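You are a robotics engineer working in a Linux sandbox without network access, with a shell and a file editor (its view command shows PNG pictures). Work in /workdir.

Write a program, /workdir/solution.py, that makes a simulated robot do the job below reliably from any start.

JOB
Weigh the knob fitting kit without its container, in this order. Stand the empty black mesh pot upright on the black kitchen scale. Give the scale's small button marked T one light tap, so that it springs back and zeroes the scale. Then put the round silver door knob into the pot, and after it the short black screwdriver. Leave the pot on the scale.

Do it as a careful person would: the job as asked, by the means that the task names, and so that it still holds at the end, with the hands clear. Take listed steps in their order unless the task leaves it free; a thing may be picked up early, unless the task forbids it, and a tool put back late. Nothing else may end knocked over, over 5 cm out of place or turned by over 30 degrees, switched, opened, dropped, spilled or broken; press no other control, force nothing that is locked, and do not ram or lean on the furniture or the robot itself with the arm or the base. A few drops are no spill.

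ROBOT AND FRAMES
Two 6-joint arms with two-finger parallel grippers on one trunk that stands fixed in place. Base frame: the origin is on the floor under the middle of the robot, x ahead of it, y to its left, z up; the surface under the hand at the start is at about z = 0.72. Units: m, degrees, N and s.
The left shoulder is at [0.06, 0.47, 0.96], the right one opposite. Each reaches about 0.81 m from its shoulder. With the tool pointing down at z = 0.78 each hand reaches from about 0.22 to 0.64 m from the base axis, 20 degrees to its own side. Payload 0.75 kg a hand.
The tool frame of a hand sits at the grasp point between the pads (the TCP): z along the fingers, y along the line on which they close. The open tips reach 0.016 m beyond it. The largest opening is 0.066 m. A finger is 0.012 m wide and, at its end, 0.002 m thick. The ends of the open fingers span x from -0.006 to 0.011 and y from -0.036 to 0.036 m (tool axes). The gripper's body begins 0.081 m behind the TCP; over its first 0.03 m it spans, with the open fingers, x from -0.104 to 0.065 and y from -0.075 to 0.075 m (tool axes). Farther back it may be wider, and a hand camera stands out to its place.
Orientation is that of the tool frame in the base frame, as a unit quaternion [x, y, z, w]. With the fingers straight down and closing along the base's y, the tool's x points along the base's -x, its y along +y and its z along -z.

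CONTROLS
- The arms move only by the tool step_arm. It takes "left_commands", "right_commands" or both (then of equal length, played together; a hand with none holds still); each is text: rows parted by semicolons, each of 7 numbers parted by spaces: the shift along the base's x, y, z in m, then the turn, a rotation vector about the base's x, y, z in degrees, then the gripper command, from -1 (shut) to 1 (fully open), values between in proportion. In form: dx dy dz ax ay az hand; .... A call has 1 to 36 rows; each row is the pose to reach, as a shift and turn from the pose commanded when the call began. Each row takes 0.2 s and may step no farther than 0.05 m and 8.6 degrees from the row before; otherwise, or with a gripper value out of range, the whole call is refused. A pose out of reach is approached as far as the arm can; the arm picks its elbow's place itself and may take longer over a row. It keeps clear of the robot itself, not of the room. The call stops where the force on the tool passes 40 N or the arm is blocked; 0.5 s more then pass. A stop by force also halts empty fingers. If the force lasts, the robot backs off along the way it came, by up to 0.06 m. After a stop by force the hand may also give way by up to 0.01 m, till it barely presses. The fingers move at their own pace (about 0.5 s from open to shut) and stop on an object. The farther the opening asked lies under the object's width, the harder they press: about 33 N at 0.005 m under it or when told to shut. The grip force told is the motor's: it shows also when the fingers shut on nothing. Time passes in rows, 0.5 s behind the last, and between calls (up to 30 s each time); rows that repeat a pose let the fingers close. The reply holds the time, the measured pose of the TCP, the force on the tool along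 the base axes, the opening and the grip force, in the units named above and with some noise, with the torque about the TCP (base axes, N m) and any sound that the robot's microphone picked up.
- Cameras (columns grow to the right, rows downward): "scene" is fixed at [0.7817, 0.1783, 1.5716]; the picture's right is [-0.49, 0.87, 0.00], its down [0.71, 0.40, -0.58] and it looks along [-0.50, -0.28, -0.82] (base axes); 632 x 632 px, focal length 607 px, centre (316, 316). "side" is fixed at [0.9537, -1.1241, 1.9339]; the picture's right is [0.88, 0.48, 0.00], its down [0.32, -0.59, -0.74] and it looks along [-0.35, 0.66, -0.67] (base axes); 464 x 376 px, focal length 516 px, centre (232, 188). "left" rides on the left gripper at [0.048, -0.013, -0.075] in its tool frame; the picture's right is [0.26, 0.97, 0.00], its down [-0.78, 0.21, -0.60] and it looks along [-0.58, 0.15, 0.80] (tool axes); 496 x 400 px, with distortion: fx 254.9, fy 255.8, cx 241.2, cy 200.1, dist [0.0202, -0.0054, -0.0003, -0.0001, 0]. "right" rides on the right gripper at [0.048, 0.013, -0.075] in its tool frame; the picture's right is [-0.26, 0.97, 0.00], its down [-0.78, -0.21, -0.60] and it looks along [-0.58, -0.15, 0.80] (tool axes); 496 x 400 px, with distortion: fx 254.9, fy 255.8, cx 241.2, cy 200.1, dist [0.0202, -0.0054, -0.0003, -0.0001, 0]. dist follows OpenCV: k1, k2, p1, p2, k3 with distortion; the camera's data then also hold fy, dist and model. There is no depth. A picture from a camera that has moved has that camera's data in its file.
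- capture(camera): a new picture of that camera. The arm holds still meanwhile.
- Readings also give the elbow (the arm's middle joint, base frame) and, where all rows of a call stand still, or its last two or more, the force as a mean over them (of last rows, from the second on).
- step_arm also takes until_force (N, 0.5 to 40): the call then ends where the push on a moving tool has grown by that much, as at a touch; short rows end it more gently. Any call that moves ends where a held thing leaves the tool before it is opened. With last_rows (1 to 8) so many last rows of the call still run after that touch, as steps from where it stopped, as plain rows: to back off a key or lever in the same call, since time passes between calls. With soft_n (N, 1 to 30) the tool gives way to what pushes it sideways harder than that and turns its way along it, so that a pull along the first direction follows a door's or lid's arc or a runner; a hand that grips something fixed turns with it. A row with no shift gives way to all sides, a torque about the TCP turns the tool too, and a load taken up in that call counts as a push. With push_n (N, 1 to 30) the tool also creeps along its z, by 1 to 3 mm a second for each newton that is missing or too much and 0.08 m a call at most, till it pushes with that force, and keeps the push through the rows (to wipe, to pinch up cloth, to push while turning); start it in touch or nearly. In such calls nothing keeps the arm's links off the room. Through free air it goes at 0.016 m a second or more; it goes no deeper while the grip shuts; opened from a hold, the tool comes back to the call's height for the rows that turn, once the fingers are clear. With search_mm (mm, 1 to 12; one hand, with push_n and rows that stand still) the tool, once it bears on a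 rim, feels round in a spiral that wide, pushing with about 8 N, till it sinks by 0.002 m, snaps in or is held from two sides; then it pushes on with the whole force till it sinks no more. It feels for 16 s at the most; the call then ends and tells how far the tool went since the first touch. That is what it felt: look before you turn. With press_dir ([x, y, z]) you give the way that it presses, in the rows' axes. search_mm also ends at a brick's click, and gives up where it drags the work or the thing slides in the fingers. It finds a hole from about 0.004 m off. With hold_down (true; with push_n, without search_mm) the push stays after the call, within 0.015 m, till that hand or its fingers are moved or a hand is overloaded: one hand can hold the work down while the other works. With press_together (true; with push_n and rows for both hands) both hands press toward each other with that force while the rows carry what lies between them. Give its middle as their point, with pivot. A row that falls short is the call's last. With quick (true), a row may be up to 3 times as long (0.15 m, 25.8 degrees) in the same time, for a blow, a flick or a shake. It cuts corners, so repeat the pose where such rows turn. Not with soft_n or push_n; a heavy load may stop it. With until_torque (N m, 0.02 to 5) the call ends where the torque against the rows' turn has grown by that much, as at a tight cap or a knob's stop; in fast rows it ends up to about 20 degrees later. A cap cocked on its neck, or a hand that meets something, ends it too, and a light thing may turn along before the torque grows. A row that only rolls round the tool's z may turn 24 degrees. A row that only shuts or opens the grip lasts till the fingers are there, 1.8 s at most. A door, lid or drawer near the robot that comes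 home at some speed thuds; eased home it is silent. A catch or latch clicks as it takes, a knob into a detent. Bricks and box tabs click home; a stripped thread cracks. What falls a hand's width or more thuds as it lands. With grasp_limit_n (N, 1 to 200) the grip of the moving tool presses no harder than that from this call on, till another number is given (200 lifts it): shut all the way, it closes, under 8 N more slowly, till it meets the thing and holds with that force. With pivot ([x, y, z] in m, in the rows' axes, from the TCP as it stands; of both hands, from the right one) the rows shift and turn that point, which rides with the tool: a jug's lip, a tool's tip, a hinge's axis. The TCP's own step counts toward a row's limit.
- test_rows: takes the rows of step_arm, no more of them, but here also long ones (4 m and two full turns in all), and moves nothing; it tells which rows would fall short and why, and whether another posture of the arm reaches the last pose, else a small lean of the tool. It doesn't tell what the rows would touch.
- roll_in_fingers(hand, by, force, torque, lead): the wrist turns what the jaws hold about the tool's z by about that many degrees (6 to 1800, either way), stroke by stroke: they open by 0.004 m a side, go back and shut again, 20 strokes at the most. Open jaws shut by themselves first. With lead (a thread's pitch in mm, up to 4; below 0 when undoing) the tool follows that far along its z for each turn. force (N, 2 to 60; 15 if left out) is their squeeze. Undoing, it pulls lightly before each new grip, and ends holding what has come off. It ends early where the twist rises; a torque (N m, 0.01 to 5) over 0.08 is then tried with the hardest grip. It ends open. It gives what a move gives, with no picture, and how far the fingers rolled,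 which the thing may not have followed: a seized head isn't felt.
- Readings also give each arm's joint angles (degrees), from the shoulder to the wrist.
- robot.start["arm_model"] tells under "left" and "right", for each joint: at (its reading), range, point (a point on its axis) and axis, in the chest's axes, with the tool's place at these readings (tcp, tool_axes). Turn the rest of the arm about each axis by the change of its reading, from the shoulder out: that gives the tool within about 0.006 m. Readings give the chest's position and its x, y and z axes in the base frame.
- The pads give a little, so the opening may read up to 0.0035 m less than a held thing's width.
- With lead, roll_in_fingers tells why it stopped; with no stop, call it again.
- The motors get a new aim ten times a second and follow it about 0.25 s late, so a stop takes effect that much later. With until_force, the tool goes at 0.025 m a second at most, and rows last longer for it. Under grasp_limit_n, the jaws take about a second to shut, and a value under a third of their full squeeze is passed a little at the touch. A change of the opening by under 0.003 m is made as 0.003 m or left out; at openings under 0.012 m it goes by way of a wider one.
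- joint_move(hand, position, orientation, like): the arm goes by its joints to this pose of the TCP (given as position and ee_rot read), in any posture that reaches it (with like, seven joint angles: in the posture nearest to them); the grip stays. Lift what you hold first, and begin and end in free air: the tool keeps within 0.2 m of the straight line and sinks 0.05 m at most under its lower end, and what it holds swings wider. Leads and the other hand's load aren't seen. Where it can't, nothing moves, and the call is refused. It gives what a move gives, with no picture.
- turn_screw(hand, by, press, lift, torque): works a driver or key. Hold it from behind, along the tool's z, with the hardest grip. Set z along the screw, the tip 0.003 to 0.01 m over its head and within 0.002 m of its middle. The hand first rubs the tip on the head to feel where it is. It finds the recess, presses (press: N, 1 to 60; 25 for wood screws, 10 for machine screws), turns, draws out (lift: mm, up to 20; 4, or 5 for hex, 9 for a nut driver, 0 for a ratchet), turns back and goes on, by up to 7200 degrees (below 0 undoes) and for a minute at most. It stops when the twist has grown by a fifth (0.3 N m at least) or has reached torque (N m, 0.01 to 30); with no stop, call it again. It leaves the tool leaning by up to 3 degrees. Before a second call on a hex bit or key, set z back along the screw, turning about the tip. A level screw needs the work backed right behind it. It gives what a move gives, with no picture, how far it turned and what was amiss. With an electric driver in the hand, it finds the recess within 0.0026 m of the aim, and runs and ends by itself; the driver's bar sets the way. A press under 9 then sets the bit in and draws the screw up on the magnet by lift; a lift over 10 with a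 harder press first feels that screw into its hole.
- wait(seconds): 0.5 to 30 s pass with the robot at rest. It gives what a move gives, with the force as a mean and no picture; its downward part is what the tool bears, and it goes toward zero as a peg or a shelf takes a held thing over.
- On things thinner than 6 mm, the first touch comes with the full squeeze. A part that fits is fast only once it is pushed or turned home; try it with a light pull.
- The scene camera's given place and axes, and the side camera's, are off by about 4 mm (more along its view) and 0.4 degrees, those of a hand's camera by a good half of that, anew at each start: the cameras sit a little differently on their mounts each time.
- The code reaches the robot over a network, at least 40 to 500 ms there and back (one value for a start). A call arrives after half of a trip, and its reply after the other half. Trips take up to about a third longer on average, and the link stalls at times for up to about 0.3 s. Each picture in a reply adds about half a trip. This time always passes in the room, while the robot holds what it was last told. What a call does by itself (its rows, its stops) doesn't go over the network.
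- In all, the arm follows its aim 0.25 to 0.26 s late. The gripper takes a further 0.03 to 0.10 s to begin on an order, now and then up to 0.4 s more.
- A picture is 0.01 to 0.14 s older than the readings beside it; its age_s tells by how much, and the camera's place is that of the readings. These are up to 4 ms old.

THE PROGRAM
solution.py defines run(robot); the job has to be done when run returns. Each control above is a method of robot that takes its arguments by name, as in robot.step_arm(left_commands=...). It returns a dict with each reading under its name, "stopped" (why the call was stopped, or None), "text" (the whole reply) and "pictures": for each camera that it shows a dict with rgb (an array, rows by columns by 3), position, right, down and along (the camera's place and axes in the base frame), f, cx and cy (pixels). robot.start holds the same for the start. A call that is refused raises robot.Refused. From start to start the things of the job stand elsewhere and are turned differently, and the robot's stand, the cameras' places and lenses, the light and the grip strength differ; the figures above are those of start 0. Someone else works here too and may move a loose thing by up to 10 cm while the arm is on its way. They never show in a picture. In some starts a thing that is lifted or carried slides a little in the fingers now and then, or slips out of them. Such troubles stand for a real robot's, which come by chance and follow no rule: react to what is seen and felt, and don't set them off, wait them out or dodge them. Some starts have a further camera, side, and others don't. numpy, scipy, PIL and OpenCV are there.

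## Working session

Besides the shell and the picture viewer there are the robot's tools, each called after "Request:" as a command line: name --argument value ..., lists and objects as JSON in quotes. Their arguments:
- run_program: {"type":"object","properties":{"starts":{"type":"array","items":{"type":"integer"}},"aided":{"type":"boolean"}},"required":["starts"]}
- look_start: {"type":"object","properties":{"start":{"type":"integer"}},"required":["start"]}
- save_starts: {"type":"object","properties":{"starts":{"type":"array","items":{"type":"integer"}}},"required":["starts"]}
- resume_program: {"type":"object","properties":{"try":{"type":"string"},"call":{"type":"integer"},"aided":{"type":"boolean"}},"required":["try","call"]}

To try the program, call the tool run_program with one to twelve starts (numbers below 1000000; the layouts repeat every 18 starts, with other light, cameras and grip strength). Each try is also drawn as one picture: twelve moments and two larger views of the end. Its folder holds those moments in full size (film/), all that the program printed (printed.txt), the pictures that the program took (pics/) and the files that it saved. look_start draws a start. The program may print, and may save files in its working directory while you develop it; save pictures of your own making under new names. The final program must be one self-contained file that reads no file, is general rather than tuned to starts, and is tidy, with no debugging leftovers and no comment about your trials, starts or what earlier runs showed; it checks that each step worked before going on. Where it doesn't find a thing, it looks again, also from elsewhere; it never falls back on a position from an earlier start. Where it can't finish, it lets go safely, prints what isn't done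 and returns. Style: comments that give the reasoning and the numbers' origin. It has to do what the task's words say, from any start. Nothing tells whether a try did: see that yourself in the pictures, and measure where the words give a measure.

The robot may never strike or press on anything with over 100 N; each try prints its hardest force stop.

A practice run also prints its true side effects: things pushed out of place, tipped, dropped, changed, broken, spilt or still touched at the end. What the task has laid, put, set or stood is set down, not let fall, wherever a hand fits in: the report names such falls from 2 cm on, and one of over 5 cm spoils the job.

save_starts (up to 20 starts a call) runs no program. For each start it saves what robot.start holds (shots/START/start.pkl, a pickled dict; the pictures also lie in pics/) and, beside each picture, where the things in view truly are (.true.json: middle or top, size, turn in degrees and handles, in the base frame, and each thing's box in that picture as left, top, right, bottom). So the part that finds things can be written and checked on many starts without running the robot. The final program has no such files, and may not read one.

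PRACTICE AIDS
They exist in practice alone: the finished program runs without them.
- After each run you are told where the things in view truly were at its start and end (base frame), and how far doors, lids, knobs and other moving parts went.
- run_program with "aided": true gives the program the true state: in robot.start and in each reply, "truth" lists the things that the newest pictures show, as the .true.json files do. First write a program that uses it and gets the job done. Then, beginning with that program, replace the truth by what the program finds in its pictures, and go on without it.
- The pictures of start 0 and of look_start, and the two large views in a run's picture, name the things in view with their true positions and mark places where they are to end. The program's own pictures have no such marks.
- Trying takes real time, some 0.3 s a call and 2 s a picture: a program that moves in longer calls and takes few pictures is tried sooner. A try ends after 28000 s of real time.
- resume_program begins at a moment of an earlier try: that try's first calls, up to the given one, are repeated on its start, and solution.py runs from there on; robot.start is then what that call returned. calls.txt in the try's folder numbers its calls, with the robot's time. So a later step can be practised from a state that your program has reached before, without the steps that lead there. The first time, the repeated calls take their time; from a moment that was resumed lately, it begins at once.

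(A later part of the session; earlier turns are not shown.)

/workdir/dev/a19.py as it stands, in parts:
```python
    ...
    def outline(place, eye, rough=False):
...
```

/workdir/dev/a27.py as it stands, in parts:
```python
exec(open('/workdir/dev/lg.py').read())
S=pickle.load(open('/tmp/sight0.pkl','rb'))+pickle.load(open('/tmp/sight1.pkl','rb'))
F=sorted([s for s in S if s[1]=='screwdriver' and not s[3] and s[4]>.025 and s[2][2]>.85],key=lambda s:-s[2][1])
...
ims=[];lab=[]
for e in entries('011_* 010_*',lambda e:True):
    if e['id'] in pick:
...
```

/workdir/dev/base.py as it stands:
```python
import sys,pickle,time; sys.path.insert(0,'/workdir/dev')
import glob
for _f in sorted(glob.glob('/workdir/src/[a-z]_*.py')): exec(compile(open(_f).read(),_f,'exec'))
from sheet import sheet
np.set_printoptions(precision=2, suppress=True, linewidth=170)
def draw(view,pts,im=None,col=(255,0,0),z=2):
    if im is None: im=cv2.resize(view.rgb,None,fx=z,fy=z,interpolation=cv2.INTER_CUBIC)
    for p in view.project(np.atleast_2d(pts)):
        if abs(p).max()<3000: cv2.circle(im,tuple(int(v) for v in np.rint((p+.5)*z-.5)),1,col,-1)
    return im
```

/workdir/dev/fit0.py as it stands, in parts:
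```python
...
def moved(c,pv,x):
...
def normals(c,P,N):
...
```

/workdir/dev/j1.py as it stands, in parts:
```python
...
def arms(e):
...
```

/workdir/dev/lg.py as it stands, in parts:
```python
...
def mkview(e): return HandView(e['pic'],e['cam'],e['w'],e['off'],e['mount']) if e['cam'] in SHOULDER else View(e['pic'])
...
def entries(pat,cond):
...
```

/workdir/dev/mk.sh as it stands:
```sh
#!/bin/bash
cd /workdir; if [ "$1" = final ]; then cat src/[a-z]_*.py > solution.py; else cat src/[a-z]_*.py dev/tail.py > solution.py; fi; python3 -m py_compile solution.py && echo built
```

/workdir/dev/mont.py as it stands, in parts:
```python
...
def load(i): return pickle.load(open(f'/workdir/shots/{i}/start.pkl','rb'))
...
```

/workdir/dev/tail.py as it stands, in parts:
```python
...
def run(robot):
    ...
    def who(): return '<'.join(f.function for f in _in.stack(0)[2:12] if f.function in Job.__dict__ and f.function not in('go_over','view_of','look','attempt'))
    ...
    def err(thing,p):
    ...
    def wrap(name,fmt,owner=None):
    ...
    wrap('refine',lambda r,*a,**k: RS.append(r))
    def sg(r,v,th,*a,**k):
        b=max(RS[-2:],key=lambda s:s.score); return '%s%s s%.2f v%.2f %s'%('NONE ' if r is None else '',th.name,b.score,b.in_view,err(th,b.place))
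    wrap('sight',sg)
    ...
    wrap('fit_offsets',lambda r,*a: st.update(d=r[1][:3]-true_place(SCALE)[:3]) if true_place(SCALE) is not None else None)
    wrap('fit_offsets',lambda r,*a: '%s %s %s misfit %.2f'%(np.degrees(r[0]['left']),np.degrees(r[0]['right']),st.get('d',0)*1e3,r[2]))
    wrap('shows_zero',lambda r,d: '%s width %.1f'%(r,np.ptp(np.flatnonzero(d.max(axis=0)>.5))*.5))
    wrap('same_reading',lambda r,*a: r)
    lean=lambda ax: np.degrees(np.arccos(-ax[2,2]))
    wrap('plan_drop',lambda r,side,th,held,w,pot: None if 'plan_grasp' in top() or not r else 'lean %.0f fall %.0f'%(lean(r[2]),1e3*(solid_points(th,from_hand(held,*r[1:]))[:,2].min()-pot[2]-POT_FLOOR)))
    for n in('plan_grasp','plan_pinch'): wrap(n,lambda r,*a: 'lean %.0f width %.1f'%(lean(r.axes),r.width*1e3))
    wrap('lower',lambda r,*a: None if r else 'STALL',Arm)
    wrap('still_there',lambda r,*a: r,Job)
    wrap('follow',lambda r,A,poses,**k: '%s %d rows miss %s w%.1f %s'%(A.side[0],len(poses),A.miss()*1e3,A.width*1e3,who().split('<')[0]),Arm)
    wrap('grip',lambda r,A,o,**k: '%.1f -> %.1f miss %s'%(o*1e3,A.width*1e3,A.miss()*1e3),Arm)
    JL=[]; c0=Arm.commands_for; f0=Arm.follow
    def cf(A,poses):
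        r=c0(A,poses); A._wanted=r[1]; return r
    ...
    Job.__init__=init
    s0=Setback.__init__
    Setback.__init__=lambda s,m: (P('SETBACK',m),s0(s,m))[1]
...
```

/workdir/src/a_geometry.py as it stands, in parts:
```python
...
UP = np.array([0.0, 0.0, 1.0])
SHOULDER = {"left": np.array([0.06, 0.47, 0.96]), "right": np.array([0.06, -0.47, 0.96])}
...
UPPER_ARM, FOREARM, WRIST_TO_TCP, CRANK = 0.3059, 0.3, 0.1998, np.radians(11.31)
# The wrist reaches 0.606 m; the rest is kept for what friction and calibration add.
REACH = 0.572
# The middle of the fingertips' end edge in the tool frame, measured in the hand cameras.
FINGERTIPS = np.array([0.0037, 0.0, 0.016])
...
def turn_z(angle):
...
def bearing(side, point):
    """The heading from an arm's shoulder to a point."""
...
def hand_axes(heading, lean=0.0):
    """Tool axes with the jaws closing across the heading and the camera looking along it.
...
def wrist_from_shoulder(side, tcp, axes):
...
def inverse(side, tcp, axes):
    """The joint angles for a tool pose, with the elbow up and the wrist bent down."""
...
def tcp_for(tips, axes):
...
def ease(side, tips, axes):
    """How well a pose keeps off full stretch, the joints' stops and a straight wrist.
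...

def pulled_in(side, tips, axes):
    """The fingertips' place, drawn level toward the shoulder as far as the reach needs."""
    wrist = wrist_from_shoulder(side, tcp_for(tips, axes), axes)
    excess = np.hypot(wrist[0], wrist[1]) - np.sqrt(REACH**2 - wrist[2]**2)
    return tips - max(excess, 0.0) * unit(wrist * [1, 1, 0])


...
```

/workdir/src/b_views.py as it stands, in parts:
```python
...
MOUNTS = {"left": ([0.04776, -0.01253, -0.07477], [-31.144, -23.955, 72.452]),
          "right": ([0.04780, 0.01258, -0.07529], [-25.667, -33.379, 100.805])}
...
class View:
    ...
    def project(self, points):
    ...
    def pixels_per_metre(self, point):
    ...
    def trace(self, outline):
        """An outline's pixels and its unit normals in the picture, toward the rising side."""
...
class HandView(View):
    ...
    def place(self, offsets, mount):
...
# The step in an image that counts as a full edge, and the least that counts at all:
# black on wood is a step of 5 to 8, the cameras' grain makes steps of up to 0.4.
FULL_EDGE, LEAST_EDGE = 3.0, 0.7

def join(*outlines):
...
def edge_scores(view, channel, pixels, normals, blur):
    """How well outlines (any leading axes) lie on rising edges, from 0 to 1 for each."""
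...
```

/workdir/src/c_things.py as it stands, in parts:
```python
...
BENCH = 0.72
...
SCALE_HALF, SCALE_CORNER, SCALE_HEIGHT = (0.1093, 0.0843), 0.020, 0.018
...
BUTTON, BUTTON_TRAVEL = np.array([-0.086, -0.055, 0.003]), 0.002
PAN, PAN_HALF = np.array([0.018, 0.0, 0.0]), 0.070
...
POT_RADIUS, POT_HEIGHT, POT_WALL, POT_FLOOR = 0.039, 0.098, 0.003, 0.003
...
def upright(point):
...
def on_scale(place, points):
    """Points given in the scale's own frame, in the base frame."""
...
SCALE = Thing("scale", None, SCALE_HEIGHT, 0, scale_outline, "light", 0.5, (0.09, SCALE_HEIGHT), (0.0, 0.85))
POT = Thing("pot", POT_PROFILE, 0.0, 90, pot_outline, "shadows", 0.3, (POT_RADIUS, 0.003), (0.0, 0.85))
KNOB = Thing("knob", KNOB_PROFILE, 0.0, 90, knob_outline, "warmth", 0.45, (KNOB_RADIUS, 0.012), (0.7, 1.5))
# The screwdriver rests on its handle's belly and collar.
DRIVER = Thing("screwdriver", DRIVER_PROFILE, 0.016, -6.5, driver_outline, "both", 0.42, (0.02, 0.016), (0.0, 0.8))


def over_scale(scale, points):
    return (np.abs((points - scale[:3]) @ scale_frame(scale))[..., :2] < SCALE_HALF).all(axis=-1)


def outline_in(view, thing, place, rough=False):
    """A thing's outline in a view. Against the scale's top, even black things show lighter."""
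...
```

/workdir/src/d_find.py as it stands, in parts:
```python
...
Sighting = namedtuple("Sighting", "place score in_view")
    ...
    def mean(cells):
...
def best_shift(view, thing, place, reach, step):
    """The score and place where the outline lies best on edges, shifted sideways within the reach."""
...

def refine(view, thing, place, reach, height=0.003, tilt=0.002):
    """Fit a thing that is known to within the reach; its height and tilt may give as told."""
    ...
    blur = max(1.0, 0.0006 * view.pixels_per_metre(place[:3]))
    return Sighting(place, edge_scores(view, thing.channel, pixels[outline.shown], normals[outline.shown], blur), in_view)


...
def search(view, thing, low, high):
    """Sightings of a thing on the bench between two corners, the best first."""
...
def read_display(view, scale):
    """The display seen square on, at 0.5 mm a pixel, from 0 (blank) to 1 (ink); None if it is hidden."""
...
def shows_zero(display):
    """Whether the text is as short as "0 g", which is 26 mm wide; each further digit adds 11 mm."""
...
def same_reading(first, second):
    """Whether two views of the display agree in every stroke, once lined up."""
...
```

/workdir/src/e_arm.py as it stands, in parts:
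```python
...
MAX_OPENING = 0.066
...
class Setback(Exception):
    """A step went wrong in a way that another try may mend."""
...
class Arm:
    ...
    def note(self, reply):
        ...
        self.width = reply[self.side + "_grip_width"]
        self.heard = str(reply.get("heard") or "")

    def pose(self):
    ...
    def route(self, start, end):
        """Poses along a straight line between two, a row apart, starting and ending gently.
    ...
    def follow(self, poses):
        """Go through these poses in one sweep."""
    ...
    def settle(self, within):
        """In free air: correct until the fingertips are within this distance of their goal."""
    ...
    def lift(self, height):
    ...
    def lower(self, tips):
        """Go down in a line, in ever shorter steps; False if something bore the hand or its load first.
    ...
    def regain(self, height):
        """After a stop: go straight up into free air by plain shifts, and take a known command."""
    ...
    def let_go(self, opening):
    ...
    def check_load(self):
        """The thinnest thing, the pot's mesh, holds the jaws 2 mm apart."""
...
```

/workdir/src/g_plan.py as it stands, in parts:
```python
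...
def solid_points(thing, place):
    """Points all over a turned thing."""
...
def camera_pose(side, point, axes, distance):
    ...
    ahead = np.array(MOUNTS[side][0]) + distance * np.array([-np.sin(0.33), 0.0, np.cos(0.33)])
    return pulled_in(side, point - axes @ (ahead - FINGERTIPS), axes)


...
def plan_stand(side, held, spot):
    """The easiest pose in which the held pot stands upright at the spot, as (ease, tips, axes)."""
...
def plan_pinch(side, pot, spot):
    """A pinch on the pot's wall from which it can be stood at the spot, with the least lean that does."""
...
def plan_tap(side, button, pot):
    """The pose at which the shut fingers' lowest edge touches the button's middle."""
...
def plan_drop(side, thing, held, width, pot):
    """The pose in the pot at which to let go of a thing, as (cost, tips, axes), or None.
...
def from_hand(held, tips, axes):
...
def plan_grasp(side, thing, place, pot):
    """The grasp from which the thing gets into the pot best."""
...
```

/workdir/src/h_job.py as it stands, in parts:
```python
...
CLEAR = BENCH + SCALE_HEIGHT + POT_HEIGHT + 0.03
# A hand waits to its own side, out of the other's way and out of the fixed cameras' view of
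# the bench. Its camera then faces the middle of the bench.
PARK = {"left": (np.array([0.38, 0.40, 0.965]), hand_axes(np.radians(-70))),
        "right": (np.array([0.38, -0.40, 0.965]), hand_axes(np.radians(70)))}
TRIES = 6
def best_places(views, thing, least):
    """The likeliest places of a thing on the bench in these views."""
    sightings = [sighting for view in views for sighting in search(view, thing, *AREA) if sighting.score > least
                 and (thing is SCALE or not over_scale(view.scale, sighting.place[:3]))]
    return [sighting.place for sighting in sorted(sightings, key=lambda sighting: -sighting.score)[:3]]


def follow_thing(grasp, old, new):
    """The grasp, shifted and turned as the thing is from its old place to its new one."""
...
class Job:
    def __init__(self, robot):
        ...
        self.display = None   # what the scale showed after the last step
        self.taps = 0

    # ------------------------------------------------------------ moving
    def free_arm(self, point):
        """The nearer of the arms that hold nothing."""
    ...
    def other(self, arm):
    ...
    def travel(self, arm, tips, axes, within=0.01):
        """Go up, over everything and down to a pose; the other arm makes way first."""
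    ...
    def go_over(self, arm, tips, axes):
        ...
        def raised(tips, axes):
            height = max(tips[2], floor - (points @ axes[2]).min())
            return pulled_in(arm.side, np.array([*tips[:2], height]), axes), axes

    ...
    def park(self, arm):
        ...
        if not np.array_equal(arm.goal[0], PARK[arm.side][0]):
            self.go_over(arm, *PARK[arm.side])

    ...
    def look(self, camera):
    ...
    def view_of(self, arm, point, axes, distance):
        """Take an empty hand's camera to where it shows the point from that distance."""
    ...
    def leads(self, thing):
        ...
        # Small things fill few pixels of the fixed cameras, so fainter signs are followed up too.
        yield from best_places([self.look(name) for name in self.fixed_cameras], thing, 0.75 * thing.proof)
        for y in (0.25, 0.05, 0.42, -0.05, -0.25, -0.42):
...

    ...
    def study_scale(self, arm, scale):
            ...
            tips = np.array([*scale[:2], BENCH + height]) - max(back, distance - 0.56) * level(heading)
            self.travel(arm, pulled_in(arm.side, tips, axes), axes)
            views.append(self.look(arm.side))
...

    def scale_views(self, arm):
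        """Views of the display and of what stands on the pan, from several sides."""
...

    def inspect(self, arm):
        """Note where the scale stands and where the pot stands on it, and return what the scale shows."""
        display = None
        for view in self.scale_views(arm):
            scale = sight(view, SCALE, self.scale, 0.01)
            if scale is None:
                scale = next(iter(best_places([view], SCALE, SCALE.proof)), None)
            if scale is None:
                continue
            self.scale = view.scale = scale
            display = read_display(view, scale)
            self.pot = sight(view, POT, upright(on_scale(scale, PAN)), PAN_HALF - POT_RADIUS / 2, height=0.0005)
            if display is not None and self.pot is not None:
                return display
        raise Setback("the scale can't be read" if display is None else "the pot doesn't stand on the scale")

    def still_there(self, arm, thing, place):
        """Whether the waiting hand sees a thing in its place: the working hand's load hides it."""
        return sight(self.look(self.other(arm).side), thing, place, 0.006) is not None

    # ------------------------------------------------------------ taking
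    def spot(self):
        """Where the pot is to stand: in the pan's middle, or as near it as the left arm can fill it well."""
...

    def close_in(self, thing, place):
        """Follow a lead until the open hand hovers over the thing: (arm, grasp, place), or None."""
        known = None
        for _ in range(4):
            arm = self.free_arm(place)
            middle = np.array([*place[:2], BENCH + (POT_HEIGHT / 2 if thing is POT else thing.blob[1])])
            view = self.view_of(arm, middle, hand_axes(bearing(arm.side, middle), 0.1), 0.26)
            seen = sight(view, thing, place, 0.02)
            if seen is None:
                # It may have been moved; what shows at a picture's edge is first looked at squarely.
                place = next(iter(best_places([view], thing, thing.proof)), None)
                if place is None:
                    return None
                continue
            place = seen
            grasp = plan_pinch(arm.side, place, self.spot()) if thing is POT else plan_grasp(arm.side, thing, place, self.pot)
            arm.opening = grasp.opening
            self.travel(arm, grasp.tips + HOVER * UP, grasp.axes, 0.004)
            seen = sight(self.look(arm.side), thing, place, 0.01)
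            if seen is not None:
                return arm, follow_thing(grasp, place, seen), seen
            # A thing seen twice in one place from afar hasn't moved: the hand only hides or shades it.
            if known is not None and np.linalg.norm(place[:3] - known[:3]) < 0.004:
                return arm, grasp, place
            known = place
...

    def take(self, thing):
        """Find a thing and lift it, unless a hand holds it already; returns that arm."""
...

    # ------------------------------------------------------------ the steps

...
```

```bash
cd /workdir && python3 - <<'E'
import re
def sub(f,a,b,n=1):
    s=open(f).read(); assert a in s,(f,a); open(f,'w').write(s.replace(a,b) if n==0 else s.replace(a,b,n))
sub('src/a_geometry.py','''# The wrist reaches 0.606 m; the rest is kept for what friction and calibration add.
REACH = 0.572''','''# The wrist reaches 0.606 m, but the straighter the elbow, the more force the joints' friction
# seems to be: 35 N at this reach, and from 0.585 m on enough to stop the arm in free air.
REACH = 0.574''')
sub('src/a_geometry.py','''def pulled_in(side, tips, axes):
    """The fingertips' place, drawn level toward the shoulder as far as the reach needs."""
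    wrist = wrist_from_shoulder(side, tcp_for(tips, axes), axes)
    excess = np.hypot(wrist[0], wrist[1]) - np.sqrt(REACH**2 - wrist[2]**2)''','''def pulled_in(side, tips, axes, spare=0.0):
    """The fingertips' place, drawn level toward the shoulder until so much of the reach is spare."""
    wrist = wrist_from_shoulder(side, tcp_for(tips, axes), axes)
    excess = np.hypot(wrist[0], wrist[1]) - np.sqrt((REACH - spare)**2 - wrist[2]**2)''')
sub('src/b_views.py','FULL_EDGE, LEAST_EDGE = 3.0, 0.7','FULL_EDGE, LEAST_EDGE = 1.8, 0.7')
sub('src/b_views.py','# black on wood is a step of 5 to 8, the cameras\' grain makes steps of up to 0.4.','# the things\' faintest true edges are steps of 2, the cameras\' grain makes steps of up to 0.4.')
# move solid_points to things
s=open('src/g_plan.py').read(); m=re.search(r'def solid_points.*?\n\n\n',s,re.S); open('src/g_plan.py','w').write(s.replace(m.group(0),''))
sub('src/c_things.py','def over_scale(scale, points):',m.group(0)+'def over_scale(scale, points):')
sub('src/d_find.py','''def refine(view''','''def on_wood(view, thing, place):
    """The share of wood in a band 4 to 9 mm outside a thing's silhouette, the scale apart.

    This tells a loose thing from a like-shaped part of a larger one. Wood is from 1.5 to 7.5
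    warmer than a black or silver thing.
    """
    def outside(points):
        hull = cv2.convexHull(np.clip(view.project(points), -4000, 4000).astype(np.int32))
        mask = cv2.fillConvexPoly(np.ones(view.hidden.shape, np.uint8), hull, 0)
        return cv2.distanceTransform(mask, cv2.DIST_L2, 3) / view.pixels_per_metre(place[:3])

    away, warmth = outside(solid_points(thing, place)), view.images["warmth"]
    corners = np.array([[x, y, 0] for x in (-1, 1) for y in (-1, 1)]) * [*SCALE_HALF, 0]
    band = (away > 0.004) & (away < 0.009) & (view.hidden == 0) & (outside(on_scale(view.scale, corners)) > 0.008)
    inside = (away == 0) & (view.hidden == 0)
    if not band.any() or not inside.any():
        return 0.0
    step = warmth[band] - np.percentile(warmth[inside], 20)
    return ((step > 1.5) & (step < 7.5)).mean()


def refine(view''')
E
cat > dev/a28.py <<'E'
exec(open('/workdir/dev/lg.py').read())
S=pickle.load(open('/tmp/sight0.pkl','rb'))+pickle.load(open('/tmp/sight1.pkl','rb')); ids={s[0] for s in S}
TH={t.name:t for t in(POT,KNOB,DRIVER)}; R=[]
for e in entries('011_* 010_*',lambda e:True):
    if e['id'] not in ids: continue
    v=mkview(e); v.scale=e['places']['scale']
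    for id,n,s,g,d in S:
        if id!=e['id']: continue
        th=TH[n]; p=s[0]; o=outline_in(v,th,p); px,nr=v.trace(o); blur=max(1,.0006*v.pixels_per_metre(p[:3]))
        sc=edge_scores(v,th.channel,px[o.shown],nr[o.shown],blur); w=on_wood(v,th,p)
        R.append((id,n,'fix' if e['cam'] not in SHOULDER else 'far' if v.eye[2]>.93+.06*(th is POT) else 'near',g,d,s[2],sc,w,sc*w))
for n in TH:
    for k in('fix','far','near'):
        T=sorted([r for r in R if r[1]==n and r[2]==k and r[3] and r[5]>(.35 if k=='near' else .85)],key=lambda r:r[8]); F=sorted([r for r in R if r[1]==n and r[2]==k and not r[3] and r[4]>.025 and r[5]>.85],key=lambda r:-r[8])
        print(n,k,len(T),'med',np.median([r[5:] for r in T],0) if T else '')
        for r in T[:3]: print('     true ',r[0],np.array(r[5:]))
        for r in F[:3]: print('     false',r[0],'d%.2f'%r[4],np.array(r[5:]))
E
OMP_NUM_THREADS=1 python3 dev/a28.py
```

```text
pot fix 19 med [1.   0.93 1.   0.81]
     true  010s2:8 [1.   1.   0.53 0.53]
     true  010s1:9 [1.   0.93 0.71 0.66]
     true  011s11:8 [1.   1.   0.66 0.66]
     false 011s16:8 d0.69 [1.   0.28 0.88 0.25]
     false 011s16:9 d0.78 [1.   0.31 0.59 0.18]
     false 010s3:9 d0.18 [1.   0.34 0.26 0.09]
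pot far 14 med [0.99 0.92 0.97 0.89]
     true  011s6:12 [1.   0.84 0.61 0.52]
     true  010s0:13 [1.   0.85 0.72 0.61]
     true  011s6:13 [1.   0.92 0.66 0.61]
pot near 11 med [0.58 0.83 0.92 0.68]
     true  010s0:14 [0.69 0.65 0.71 0.46]
     true  010s4:11 [0.53 0.53 0.99 0.52]
     true  010s2:11 [0.79 0.84 0.65 0.55]
     false 010s5:23 d0.47 [0.99 0.54 0.87 0.47]
     false 010s4:23 d0.30 [1.   0.63 0.48 0.3 ]
     false 010s2:22 d0.30 [1.   0.29 0.61 0.18]
knob fix 37 med [1.  0.9 1.  0.9]
     true  011s11:8 [1.   0.45 0.58 0.26]
     true  010s1:20 [1.   0.6  0.7  0.42]
     true  010s1:9 [1.   0.61 0.7  0.43]
     false 011s10:9 d0.40 [1.   0.54 0.69 0.37]
     false 010s0:9 d0.34 [1.   0.55 0.54 0.3 ]
     false 011s10:20 d0.38 [1.   0.57 0.52 0.3 ]
knob far 9 med [1.   0.95 1.   0.95]
     true  011s11:18 [1.  0.8 1.  0.8]
     true  010s2:21 [1.   0.84 1.   0.84]
     true  011s10:31 [1.   0.88 1.   0.88]
     false 011s11:59 d0.26 [1.   0.4  0.65 0.26]
     false 011s10:24 d0.40 [1.   0.53 0.49 0.26]
     false 011s11:59 d0.27 [1.   0.33 0.76 0.26]
knob near 8 med [1.   0.88 1.   0.88]
     true  010s5:23 [1.   0.81 1.   0.81]
     true  011s11:19 [1.   0.82 1.   0.82]
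     true  010s2:22 [1.   0.82 1.   0.82]
     false 010s4:11 d0.45 [0.88 0.35 0.55 0.19]
     false 011s10:25 d0.40 [1.   0.31 0.58 0.18]
     false 010s1:11 d0.45 [1.   0.4  0.43 0.17]
screwdriver fix 44 med [1.   0.77 1.   0.77]
     true  011s11:16 [1.   0.6  0.73 0.44]
     true  011s11:8 [1.   0.61 0.73 0.45]
     true  011s6:19 [1.   0.61 0.92 0.56]
     false 010s0:8 d0.45 [1.   0.66 0.67 0.44]
     false 010s4:8 d0.45 [1.   0.62 0.66 0.41]
     false 011s11:9 d0.55 [1.   0.58 0.67 0.39]
screwdriver far 20 med [1.   0.84 1.   0.84]
     true  011s10:31 [1.   0.78 1.   0.78]
     true  010s0:36 [1.   0.78 1.   0.78]
     true  010s1:21 [1.  0.8 1.  0.8]
     false 011s6:12 d0.44 [1.   0.56 0.68 0.38]
     false 011s10:10 d0.45 [1.   0.5  0.67 0.34]
     false 010s3:50 d0.52 [1.   0.55 0.6  0.33]
screwdriver near 16 med [0.79 0.77 1.   0.77]
     true  011s6:22 [0.66 0.6  1.   0.6 ]
     true  011s6:22 [0.67 0.62 1.   0.62]
     true  010s1:32 [0.76 0.67 1.   0.67]
     false 010s0:27 d0.28 [0.88 0.58 0.4  0.23]
     false 011s11:11 d0.53 [0.88 0.44 0.52 0.23]
     false 010s0:27 d0.29 [0.88 0.56 0.4  0.22]
```

```bash
cd /workdir && cat > dev/ed.py <<'E'
import re
def sub(f,a,b):
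    f='/workdir/'+f; s=open(f).read(); assert s.count(a)==1,(f,s.count(a),a); open(f,'w').write(s.replace(a,b))
def fn(f,name,new):
    """replace a def (function or method) by name"""
    f='/workdir/'+f; s=open(f).read()
    m=re.search(r'^( *)def %s\(.*?(?=\n+(?:\1|) {0,0}\S(?<=\n\1\S)|\n+\S|\Z)'%name,s,re.S|re.M) if False else None
    L=s.split('\n'); i=next(k for k,l in enumerate(L) if re.match(r' *def %s\('%name,l)); ind=len(L[i])-len(L[i].lstrip())
    j=i+1
    while j<len(L) and (not L[j].strip() or len(L[j])-len(L[j].lstrip())>ind): j+=1
    while not L[j-1].strip(): j-=1
    if new is None:
        while j<len(L) and not L[j].strip(): j+=1
        L[i:j]=[]
    else: L[i:j]=new.strip('\n').split('\n')
    open(f,'w').write('\n'.join(L))
E
python3 - <<'E'
import sys; sys.path.insert(0,'/workdir/dev')
from ed import *
sub('src/d_find.py','''    return Sighting(place, edge_scores(view, thing.channel, pixels[outline.shown], normals[outline.shown], blur), in_view)''',
'''    score = edge_scores(view, thing.channel, pixels[outline.shown], normals[outline.shown], blur)
    return Sighting(place, score * on_wood(view, thing, place) if thing in (KNOB, DRIVER) else score, in_view)''')
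fn('src/d_find.py','sight','''
def sight(view, thing, place, reach, height=0.0005, share=0.35):
    """The thing's place if it shows within the reach and the height of where it is expected, else None.

    At least that share of it must be in view.
    """
    step = 3 / view.pixels_per_metre(place[:3])
    # From one turn to the next, a lying thing's far end moves by about a step.
    turns = np.arange(-0.25, 0.25, step / 0.05) if thing.lies else [0.0]
    guesses = [best_shift(view, thing, np.concatenate([place[:3] + rise * UP, turn_z(turn) @ place[3:]]), reach, step)
               for turn in turns for rise in (-height, 0.0, height)]
    guesses.sort(key=lambda guess: -guess[0])
    best = max((refine(view, thing, guess, 1.5 * step, height) for _, guess in guesses[:2]),
               key=lambda sighting: sighting.score)
    return best.place if best.score > thing.proof and best.in_view > share else None
''')
sub('src/d_find.py','def refine(view, thing, place, reach, height=0.003, tilt=0.002):','def refine(view, thing, place, reach, height=0.0005, tilt=0.002):')
sub('src/c_things.py','"shadows", 0.3,','"shadows", 0.45,')
sub('src/c_things.py','"warmth", 0.45,','"warmth", 0.5,')
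sub('src/c_things.py','"both", 0.42,','"both", 0.48,')
sub('src/g_plan.py','return pulled_in(side, point - axes @ (ahead - FINGERTIPS), axes)','return pulled_in(side, point - axes @ (ahead - FINGERTIPS), axes, SPARE)')
sub('src/a_geometry.py','''REACH = 0.574
''','''REACH = 0.574
# So much more is left unused wherever there is a choice.
SPARE = 0.02
''')
H='src/h_job.py'
sub(H,'''# the bench. Its camera then faces the middle of the bench.
PARK = {"left": (np.array([0.38, 0.40, 0.965]), hand_axes(np.radians(-70))),
        "right": (np.array([0.38, -0.40, 0.965]), hand_axes(np.radians(70)))}''','''# the bench. It leans so that its camera shows the middle of the bench past the fingers.
PARK = {"left": (np.array([0.38, 0.37, 0.965]), hand_axes(*np.radians([-75, 35]))),
        "right": (np.array([0.38, -0.40, 0.965]), hand_axes(*np.radians([75, 30])))}''')
sub(H,'''if sighting.score > least
                 and (''','''if sighting.score > least
                 and sighting.in_view > 0.6 and (''')
sub(H,"np.array([*tips[:2], height]), axes), axes","np.array([*tips[:2], height]), axes, SPARE), axes")
sub(H,"self.travel(arm, pulled_in(arm.side, tips, axes), axes)","self.travel(arm, pulled_in(arm.side, tips, axes, SPARE), axes)")
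sub(H,"0.75 * thing.proof","0.65 * thing.proof")
fn(H,'inspect','''
    def inspect(self):
        """Note where the scale stands, what it shows, and where the pot stands on it (None if it doesn't)."""
        arm, display = self.free_arm(self.scale), None
        for view in self.scale_views(arm):
            scale = sight(view, SCALE, self.scale, 0.01, height=0.003)
            if scale is None:
                scale = next(iter(best_places([view], SCALE, SCALE.proof)), None)
            if scale is None:
                continue
            self.scale = view.scale = scale
            self.pot = sight(view, POT, upright(on_scale(scale, PAN)), PAN_HALF - POT_RADIUS / 2)
            display = read_display(view, scale)
            if display is not None and (self.pot is not None or shows_zero(display)):
                break
        if display is None:
            raise Setback("the scale can't be read")
        return display
''')
E
sed -n '/def scale_views/,$p' src/h_job.py | head -5
```

```text
    def scale_views(self, arm):
        """Views of the display and of what stands on the pan, from several sides."""
        for turn, lean in np.radians([(0, 10), (25, 20), (-25, 20)]):
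            middle = on_scale(self.scale, np.array([-0.035, 0.0, 0.035]))
            yield self.view_of(arm, middle, hand_axes(bearing(arm.side, middle) + turn, lean), 0.28)
```

```bash
cd /workdir && python3 - <<'E'
import sys; sys.path.insert(0,'/workdir/dev')
from ed import *
H='src/h_job.py'
fn(H,'inspect','''
    def inspect(self, arm):
        """Return what the scale shows; note where it stands, and where the pot stands on it, if it does."""
        display = None
        for view in self.scale_views(arm):
            scale = sight(view, SCALE, self.scale, 0.01, height=0.003)
            if scale is None:
                scale = next(iter(best_places([view], SCALE, SCALE.proof)), None)
            if scale is None:
                continue
            self.scale = view.scale = scale
            self.pot = sight(view, POT, upright(on_scale(scale, PAN)), PAN_HALF - POT_RADIUS / 2)
            reading = read_display(view, scale)
            display = display if reading is None else reading
            if display is not None and self.pot is not None:
                break
        if display is None:
            raise Setback("the scale can't be read")
        return display
''')
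fn(H,'still_there',None)
fn(H,'close_in','''
    def close_in(self, thing, place):
        """Follow a lead until the open hand hovers over the thing: (arm, grasp, place), or None."""
        for _ in range(4):
            arm = self.free_arm(place)
            place = np.array([*place[:2], BENCH + thing.height, *place[3:]])
            middle = np.array([*place[:2], BENCH + (POT_HEIGHT / 2 if thing is POT else thing.blob[1])])
            view = self.view_of(arm, middle, hand_axes(bearing(arm.side, middle), 0.1), 0.26)
            seen = sight(view, thing, place, 0.02, share=0.8)
            if seen is None:
                # It may have been moved; what shows at a picture's edge is first looked at squarely.
                place = next(iter(best_places([view], thing, thing.proof)), None)
                if place is None:
                    return None
                continue
            place = seen
            grasp = plan_pinch(arm.side, place, self.spot()) if thing is POT else plan_grasp(arm.side, thing, place, self.pot)
            arm.opening = grasp.opening
            self.travel(arm, grasp.tips + HOVER * UP, grasp.axes, 0.004)
            seen = sight(self.look(arm.side), thing, place, 0.01, height=0.003)
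            if seen is not None:
                return arm, follow_thing(grasp, place, seen), seen
        return None
''')
s=open(H).read(); i=s.index('    # ------------------------------------------------------------ the steps')
open(H,'w').write(s[:i]+'''    def carry(self, arm, plan):
        """Bring the load over its goal; plan() gives, and this returns, the place over it, the goal and the axes."""
        over, tips, axes = plan()
        self.travel(arm, over, axes, 0.004)
        # The load hides the goal from its own hand, so the waiting one looks whether that has been moved.
        thing, place = (SCALE, self.scale) if arm.load.thing is POT else (POT, self.pot)
        if sight(self.look(self.other(arm).side), thing, place, 0.012, height=0.003) is None:
            self.inspect(self.other(arm))
            over, tips, axes = plan()
            self.travel(arm, over, axes, 0.004)
        arm.check_load()
        return over, tips, axes

    # ------------------------------------------------------------ the steps and their checks

    def stand_pot(self):
        arm = self.checker = self.take(POT)

        def plan():
            _, tips, axes = plan_stand(arm.side, arm.load.held, self.spot())
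            return tips + 0.03 * UP, tips, axes

        # The goal lies 3 mm low, so that the pot touches down even if the hand ends high.
        arm.lower(self.carry(arm, plan)[1] - 0.003 * UP)
        arm.let_go(arm.load.grasp.opening)
        arm.lift(HOVER)

    def pot_stands(self):
        self.display = self.inspect(self.checker)
        return self.pot is not None and not shows_zero(self.display)

    def tap(self):
        """Give the button one short dip of the shut fingers."""
        button = on_scale(self.scale, BUTTON)
        arm = self.free_arm(button)
        # The other hand will fill the pot, so it is the one that has to know best where that stands.
        self.checker = self.other(arm)
        tips, axes = plan_tap(arm.side, button, self.pot)
        arm.opening = 0.0
        self.travel(arm, tips + 0.03 * UP, axes, 0.004)
        arm.follow(arm.route(arm.goal, (tips + 0.009 * UP, axes)))
        arm.settle(0.0015)
        # The arm gives 1 mm for 2 N, so 3.5 mm beyond the button's travel are a push of about 7 N.
        depth = BUTTON_TRAVEL + 0.0035 + 0.001 * self.taps
        self.taps += 1
        arm.follow([(tips + height * UP, axes) for height in (0.005, 0.001, -depth / 2, -depth, -depth, 0.006, 0.02)])

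    def zeroed(self):
        self.display = self.inspect_with_pot()
        return shows_zero(self.display)

    def put_in(self, thing):
        arm = self.checker = self.take(thing)

        def plan():
            if self.pot is None:
                raise Setback("the pot is gone from the scale")
            drop = plan_drop(arm.side, thing, arm.load.held, arm.width, self.pot)
            if drop is None:
                raise Setback(f"the {thing.name} can't be got into the pot")
            _, tips, axes = drop
            # The load's lowest end enters through the middle of the rim, from 2 cm over it.
            load = solid_points(thing, from_hand(arm.load.held, tips, axes))
            lowest = load[load[:, 2] < load[:, 2].min() + 0.006]
            entry = tips + self.pot[:3] + (POT_HEIGHT + 0.02) * UP - [*lowest[:, :2].mean(axis=0), lowest[:, 2].min()]
            return pulled_in(arm.side, entry, axes), tips, axes

        entry, tips, axes = self.carry(arm, plan)
        if not arm.lower(tips) and arm.goal[0][2] > entry[2] - 0.045:
            raise Setback(f"the {thing.name} came down on the pot's rim")
        arm.let_go(arm.width + RELEASE)
        arm.follow(arm.route(arm.goal, (entry, axes)))

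    def weight_added(self):
        before, self.display = self.display, self.inspect_with_pot()
        return not same_reading(before, self.display)

    def inspect_with_pot(self):
        display = self.inspect(self.checker)
        if self.pot is None:
            raise Setback("the pot is gone from the scale")
        return display

    def finish(self):
        """Put back what a hand still holds, and take both hands clear."""
        for arm in self.arms.values():
            if arm.load:
                grasp = arm.load.grasp
                self.travel(arm, grasp.tips + HOVER * UP, grasp.axes)
                arm.lower(grasp.tips)
                arm.let_go(grasp.opening)
            self.park(arm)

    def attempt(self, act, check=None):
        """Act until the check holds; tells what kept it from holding, or None."""
        for again in range(TRIES):
            try:
                for arm in self.arms.values():
                    if arm.command is None:
                        arm.regain(CLEAR + 0.07)
                    if arm.width < 0.001:
                        arm.load = None
                # An act that was cut short may have done its work all the same.
                if again and check and not any(arm.load for arm in self.arms.values()) and check():
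                    return None
                act()
                if check is None or check():
                    return None
                raise Setback("the scale doesn't show it")
            except (Setback, self.robot.Refused) as setback:
                trouble = str(setback)
        return trouble


def run(robot):
    job = Job(robot)
    steps = [("finding the scale", job.calibrate, None),
             ("standing the pot on the scale", job.stand_pot, job.pot_stands),
             ("zeroing the scale", job.tap, job.zeroed),
             ("putting the knob in", lambda: job.put_in(KNOB), job.weight_added),
             ("putting the screwdriver in", lambda: job.put_in(DRIVER), job.weight_added)]
    for number, (_, act, check) in enumerate(steps):
        trouble = job.attempt(act, check)
        if trouble:
            print(f"Not done: {', '.join(step[0] for step in steps[number:])} ({trouble}).")
            break
    trouble = job.attempt(job.finish)
    if trouble:
        print(f"Not done: taking the hands clear ({trouble}).")
''')
sub(H,"        self.taps = 0\n","        self.checker = self.arms[\"right\"]   # the arm that reads it\n        self.taps = 0\n")
sub('src/e_arm.py','        self.heard = str(reply.get("heard") or "")\n','')
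sub('dev/tail.py',"    wrap('still_there',lambda r,*a: r,Job)\n","")
sub('dev/tail.py',"def sg(r,v,th,*a,**k):\n        b=max(RS[-2:],key=lambda s:s.score); return '%s%s s%.2f v%.2f %s'%('NONE ' if r is None else '',th.name,b.score,b.in_view,err(th,b.place))","def sg(r,v,th,*a,**k):\n        b=max(RS[-2:],key=lambda s:s.score); return '%s%s s%.2f v%.2f %s [%s]'%('NONE ' if r is None else '',th.name,b.score,b.in_view,err(th,b.place),who().split('<')[0])")
sub('dev/tail.py',"    s0=Setback.__init__","    a0=Job.attempt\n    s0=Setback.__init__")
E
cat > /tmp/t.py <<'E'
exec(open('/workdir/dev/base.py').read())
for s in PARK: print(s,np.degrees(inverse(s,tcp_for(*PARK[s]),PARK[s][1])),ease(s,*PARK[s]),np.linalg.norm(wrist_from_shoulder(s,tcp_for(*PARK[s]),PARK[s][1])))
for s in PARK:
    tips,ax=PARK[s]; eye=tcp_for(tips,ax)+ax@MOUNTS[s][0]
    for p in ([.45,-.1,.74],[.4,0,.74],[.5,-.05,.74],[.47,-.08,.836]):
        d=(np.array(p)-eye)@ax; print(s,p,'ang %.0f side %.0f'%(np.degrees(np.arctan2(-d[0],d[2])),np.degrees(np.arctan2(d[1],d[2]))))
E
python3 /tmp/t.py; dev/mk.sh
```

```text
left [  3.3   -8.5  122.42 -38.68  63.99  95.15] 0.7761125155215541 0.3427385864970521
right [ -6.07  -8.29 120.15  32.52  66.76 -93.83] 0.7907492298929749 0.3525556940905991
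left [0.45, -0.1, 0.74] ang 29 side -4
left [0.4, 0, 0.74] ang 24 side -8
left [0.5, -0.05, 0.74] ang 27 side 2
left [0.47, -0.08, 0.836] ang 37 side -2
right [0.45, -0.1, 0.74] ang 24 side -0
right [0.4, 0, 0.74] ang 29 side 8
right [0.5, -0.05, 0.74] ang 28 side -5
right [0.47, -0.08, 0.836] ang 36 side -3
built
```

```bash
cd /workdir && python3 - <<'E'
import sys; sys.path.insert(0,'/workdir/dev')
from ed import *
H='src/h_job.py'
sub(H,"[-75, 35]","[-75, 45]"); sub(H,"[75, 30]","[75, 40]")
sub(H,'''            self.go_over(arm, *PARK[arm.side])''','''            arm.opening = 0.0 if arm.load else MAX_OPENING
            self.go_over(arm, *PARK[arm.side])''')
E
python3 /tmp/t.py | head -2; dev/mk.sh
```

```text
left [  9.07  -7.18 126.06 -50.3   66.08 107.67] 0.6369613943637287 0.32671723916068324
right [ -12.14   -7.16  123.35   43.64   68.47 -105.55] 0.6605774247738799 0.33867793649184497
built
```

Request:
run_program --starts '[10,11,16,13,15,17]' --aided true

```text
start 10: the program ran to its end; ended at 306 s after 140 calls; force stops 0; side effects: none; picture: runs/013_start10/film.png
truly, at the start (base frame, m): pen pot middle [0.487, -0.345, 0.769], turned 76.0 degrees; kitchen scale pan top [0.468, -0.05, 0.738], turned -90.0 degrees; kitchen scale tare button middle [0.364, -0.105, 0.739], slid to -0.0 (shut 0.0, open 0.002); spare door knob middle [0.346, 0.167, 0.734], turned -121.0 degrees; stubby screwdriver middle [0.495, 0.099, 0.736], turned 42.0 degrees; kitchen scale middle [0.45, -0.05, 0.729], turned -90.0 degrees; padded batten middle [0.75, -0.265, 0.743], turned -89.0 degrees; left door release clip middle [0.772, -0.565, 0.812], turned to -0.0 degrees (shut 0.0, open 16.0)
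truly, at the end (base frame, m): pen pot middle [0.457, -0.032, 0.787], turned 48.0 degrees; kitchen scale pan top [0.468, -0.05, 0.738], turned -90.0 degrees; kitchen scale tare button middle [0.364, -0.105, 0.739], slid to -0.0 (shut 0.0, open 0.002); spare door knob middle [0.458, -0.045, 0.756], turned -106.0 degrees; stubby screwdriver middle [0.456, -0.025, 0.781], turned 81.0 degrees; screwdriver reverse button middle [0.657, 0.458, 0.763], slid to -0.0 (shut 0.0, open 0.003); screwdriver forward button middle [0.654, 0.48, 0.763], slid to -0.0 (shut 0.0, open 0.003); cordless screwdriver middle [0.661, 0.436, 0.741], turned 8.0 degrees; screwdriver battery middle [0.671, 0.36, 0.741], turned 8.0 degrees; kitchen scale middle [0.45, -0.05, 0.729], turned -90.0 degrees
truly, parts that move: kitchen scale tare button slides from 0 (shut) to 2 (open) mm: -0 at the start, -0 to -0 on the way, -0 at the end; left door release clip turns from 0 (shut) to 16 (open) degrees: -0 at the start, -0 to -0 on the way, -0 at the end; screwdriver reverse button slides from 0 (shut) to 3 (open) mm: -0 at the start, -0 to -0 on the way, -0 at the end; screwdriver forward button slides from 0 (shut) to 3 (open) mm: -0 at the start, -0 to -0 on the way, -0 at the end; screwdriver bit holder turns from 0 (shut) to 360 (open) degrees: 0 at the start, 0 to 0 on the way, 0 at the end

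start 11: the program ran to its end; ended at 260 s after 137 calls; force stops 0; side effects: none; picture: runs/013_start11/film.png
truly, at the start (base frame, m): pen pot middle [0.421, -0.263, 0.769], turned 0.0 degrees; kitchen scale pan top [0.468, 0.0, 0.738], turned -90.0 degrees; kitchen scale tare button middle [0.364, -0.055, 0.739], slid to -0.0 (shut 0.0, open 0.002); spare door knob middle [0.549, 0.124, 0.734], turned -77.0 degrees; stubby screwdriver middle [0.53, 0.248, 0.736], turned -85.0 degrees; kitchen scale middle [0.45, 0.0, 0.729], turned -90.0 degrees
truly, at the end (base frame, m): pen pot middle [0.469, -0.003, 0.787], turned -40.0 degrees; kitchen scale pan top [0.468, 0.0, 0.738], turned -90.0 degrees; kitchen scale tare button middle [0.364, -0.055, 0.739], slid to -0.0 (shut 0.0, open 0.002); spare door knob middle [0.489, -0.007, 0.756], turned -92.0 degrees; stubby screwdriver middle [0.472, -0.009, 0.786], turned 60.0 degrees; screwdriver battery middle [0.671, 0.41, 0.741], turned 8.0 degrees; cordless screwdriver middle [0.661, 0.486, 0.741], turned 8.0 degrees; left door release clip middle [0.772, -0.515, 0.812], turned to -0.0 degrees (shut 0.0, open 16.0)
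truly, parts that move: kitchen scale tare button slides from 0 (shut) to 2 (open) mm: -0 at the start, -0 to -0 on the way, -0 at the end; screwdriver bit holder turns from 0 (shut) to 360 (open) degrees: 0 at the start, 0 to 0 on the way, 0 at the end; left door release clip turns from 0 (shut) to 16 (open) degrees: -0 at the start, -0 to -0 on the way, -0 at the end; screwdriver reverse button slides from 0 (shut) to 3 (open) mm: -0 at the start, -0 to -0 on the way, -0 at the end; screwdriver forward button slides from 0 (shut) to 3 (open) mm: -0 at the start, -0 to -0 on the way, -0 at the end

start 16: the program ran to its end; ended at 270 s after 109 calls; force stops 0; side effects: none; picture: runs/013_start16/film.png
truly, at the start (base frame, m): pen pot middle [0.559, -0.325, 0.769], turned 151.0 degrees; kitchen scale pan top [0.518, -0.05, 0.738], turned -90.0 degrees; kitchen scale tare button middle [0.414, -0.105, 0.739], slid to -0.0 (shut 0.0, open 0.002); spare door knob middle [0.511, 0.211, 0.734], turned 131.0 degrees; stubby screwdriver middle [0.583, 0.291, 0.736], turned 154.0 degrees; kitchen scale middle [0.5, -0.05, 0.729], turned -90.0 degrees
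truly, at the end (base frame, m): pen pot middle [0.454, -0.031, 0.787], turned 132.0 degrees; kitchen scale pan top [0.518, -0.05, 0.738], turned -90.0 degrees; kitchen scale tare button middle [0.414, -0.105, 0.739], slid to -0.0 (shut 0.0, open 0.002); spare door knob middle [0.511, 0.211, 0.734], turned 131.0 degrees; stubby screwdriver middle [0.583, 0.291, 0.736], turned 154.0 degrees; cordless screwdriver middle [0.711, 0.436, 0.741], turned 8.0 degrees; screwdriver battery middle [0.721, 0.36, 0.741], turned 8.0 degrees
truly, parts that move: kitchen scale tare button slides from 0 (shut) to 2 (open) mm: -0 at the start, -0 to -0 on the way, -0 at the end; screwdriver reverse button slides from 0 (shut) to 3 (open) mm: -0 at the start, -0 to -0 on the way, -0 at the end; screwdriver forward button slides from 0 (shut) to 3 (open) mm: -0 at the start, -0 to -0 on the way, -0 at the end; left door release clip turns from 0 (shut) to 16 (open) degrees: -0 at the start, -0 to -0 on the way, -0 at the end; screwdriver bit holder turns from 0 (shut) to 360 (open) degrees: 0 at the start, 0 to 0 on the way, 0 at the end
Not done: zeroing the scale, putting the knob in, putting the screwdriver in (the scale doesn't show it).

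start 13: the program ran to its end; ended at 274 s after 135 calls; force stops 0; side effects: none; picture: runs/013_start13/film.png
truly, at the start (base frame, m): pen pot middle [0.45, -0.355, 0.769], turned -45.0 degrees; kitchen scale pan top [0.418, -0.1, 0.738], turned -90.0 degrees; kitchen scale tare button middle [0.314, -0.155, 0.739], slid to -0.0 (shut 0.0, open 0.002); spare door knob middle [0.488, 0.128, 0.734], turned -179.0 degrees; stubby screwdriver middle [0.392, 0.167, 0.736], turned 154.0 degrees; kitchen scale middle [0.4, -0.1, 0.729], turned -90.0 degrees
truly, at the end (base frame, m): pen pot middle [0.409, -0.078, 0.787], turned -16.0 degrees; kitchen scale pan top [0.418, -0.1, 0.738], turned -90.0 degrees; kitchen scale tare button middle [0.314, -0.155, 0.739], slid to -0.0 (shut 0.0, open 0.002); spare door knob middle [0.411, -0.084, 0.756], turned 176.0 degrees; stubby screwdriver middle [0.405, -0.076, 0.782], turned 157.0 degrees; cordless screwdriver middle [0.61, 0.386, 0.741], turned 8.0 degrees; screwdriver battery middle [0.621, 0.31, 0.741], turned 8.0 degrees; kitchen scale middle [0.4, -0.1, 0.729], turned -90.0 degrees; padded batten middle [0.7, -0.315, 0.743], turned -89.0 degrees; left door panel middle [0.696, -0.225, 0.78], turned 1.0 degrees; sponge middle [0.4, 0.74, 0.736]; left door release clip middle [0.722, -0.615, 0.812], turned to -0.0 degrees (shut 0.0, open 16.0)
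truly, parts that move: kitchen scale tare button slides from 0 (shut) to 2 (open) mm: -0 at the start, -0 to -0 on the way, -0 at the end; left door release clip turns from 0 (shut) to 16 (open) degrees: -0 at the start, -0 to -0 on the way, -0 at the end; screwdriver reverse button slides from 0 (shut) to 3 (open) mm: -0 at the start, -0 to -0 on the way, -0 at the end; screwdriver forward button slides from 0 (shut) to 3 (open) mm: -0 at the start, -0 to -0 on the way, -0 at the end; screwdriver bit holder turns from 0 (shut) to 360 (open) degrees: 0 at the start, 0 to 0 on the way, 0 at the end

start 15: the program ran to its end; ended at 228 s after 120 calls; force stops 0; side effects: none; picture: runs/013_start15/film.png
truly, at the start (base frame, m): pen pot middle [0.484, -0.364, 0.769], turned 82.0 degrees; kitchen scale pan top [0.468, -0.05, 0.738], turned -90.0 degrees; kitchen scale tare button middle [0.364, -0.105, 0.739], slid to -0.0 (shut 0.0, open 0.002); spare door knob middle [0.389, 0.254, 0.734], turned -69.0 degrees; stubby screwdriver middle [0.508, 0.213, 0.736], turned 131.0 degrees; kitchen scale middle [0.45, -0.05, 0.729], turned -90.0 degrees
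truly, at the end (base frame, m): pen pot middle [0.454, -0.039, 0.787], turned 74.0 degrees; kitchen scale pan top [0.468, -0.05, 0.738], turned -90.0 degrees; kitchen scale tare button middle [0.364, -0.105, 0.739], slid to -0.0 (shut 0.0, open 0.002); spare door knob middle [0.449, -0.027, 0.756], turned -42.0 degrees; stubby screwdriver middle [0.448, -0.039, 0.781], turned 173.0 degrees; cordless screwdriver middle [0.661, 0.436, 0.741], turned 8.0 degrees; screwdriver battery middle [0.671, 0.36, 0.741], turned 8.0 degrees; kitchen scale middle [0.45, -0.05, 0.729], turned -90.0 degrees
truly, parts that move: kitchen scale tare button slides from 0 (shut) to 2 (open) mm: -0 at the start, -0 to -0 on the way, -0 at the end; screwdriver reverse button slides from 0 (shut) to 3 (open) mm: -0 at the start, -0 to -0 on the way, -0 at the end; screwdriver forward button slides from 0 (shut) to 3 (open) mm: -0 at the start, -0 to -0 on the way, -0 at the end; left door release clip turns from 0 (shut) to 16 (open) degrees: -0 at the start, -0 to -0 on the way, -0 at the end; screwdriver bit holder turns from 0 (shut) to 360 (open) degrees: 0 at the start, 0 to 0 on the way, 0 at the end

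start 17: the program ran to its end; ended at 254 s after 124 calls; force stops 0; side effects: none; picture: runs/013_start17/film.png
truly, at the start (base frame, m): pen pot middle [0.373, -0.368, 0.769], turned -94.0 degrees; kitchen scale pan top [0.418, -0.05, 0.738], turned -90.0 degrees; kitchen scale tare button middle [0.314, -0.105, 0.739], slid to -0.0 (shut 0.0, open 0.002); spare door knob middle [0.384, 0.258, 0.734], turned -50.0 degrees; stubby screwdriver middle [0.375, 0.101, 0.736], turned -91.0 degrees; kitchen scale middle [0.4, -0.05, 0.729], turned -90.0 degrees
truly, at the end (base frame, m): pen pot middle [0.417, -0.049, 0.787], turned -91.0 degrees; kitchen scale pan top [0.418, -0.05, 0.738], turned -90.0 degrees; kitchen scale tare button middle [0.314, -0.105, 0.739], slid to -0.0 (shut 0.0, open 0.002); spare door knob middle [0.432, -0.062, 0.756], turned -29.0 degrees; stubby screwdriver middle [0.421, -0.049, 0.789], turned 164.0 degrees; screwdriver reverse button middle [0.607, 0.458, 0.763], slid to -0.0 (shut 0.0, open 0.003); screwdriver forward button middle [0.604, 0.48, 0.763], slid to -0.0 (shut 0.0, open 0.003); cordless screwdriver middle [0.611, 0.436, 0.741], turned 8.0 degrees; screwdriver battery middle [0.621, 0.36, 0.741], turned 8.0 degrees; screwdriver bit holder middle [0.597, 0.53, 0.741], turned to 0.0 degrees (shut 0.0, open 360.0); left door release clip middle [0.722, -0.565, 0.812], turned to -0.0 degrees (shut 0.0, open 16.0); padded batten middle [0.7, -0.265, 0.743], turned -89.0 degrees; kitchen scale middle [0.4, -0.05, 0.729], turned -90.0 degrees
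truly, parts that move: kitchen scale tare button slides from 0 (shut) to 2 (open) mm: -0 at the start, -0 to -0 on the way, -0 at the end; screwdriver reverse button slides from 0 (shut) to 3 (open) mm: -0 at the start, -0 to -0 on the way, -0 at the end; screwdriver forward button slides from 0 (shut) to 3 (open) mm: -0 at the start, -0 to -0 on the way, -0 at the end; screwdriver bit holder turns from 0 (shut) to 360 (open) degrees: 0 at the start, 0 to 0 on the way, 0 at the end; left door release clip turns from 0 (shut) to 16 (open) degrees: -0 at the start, -0 to -0 on the way, -0 at the end
```

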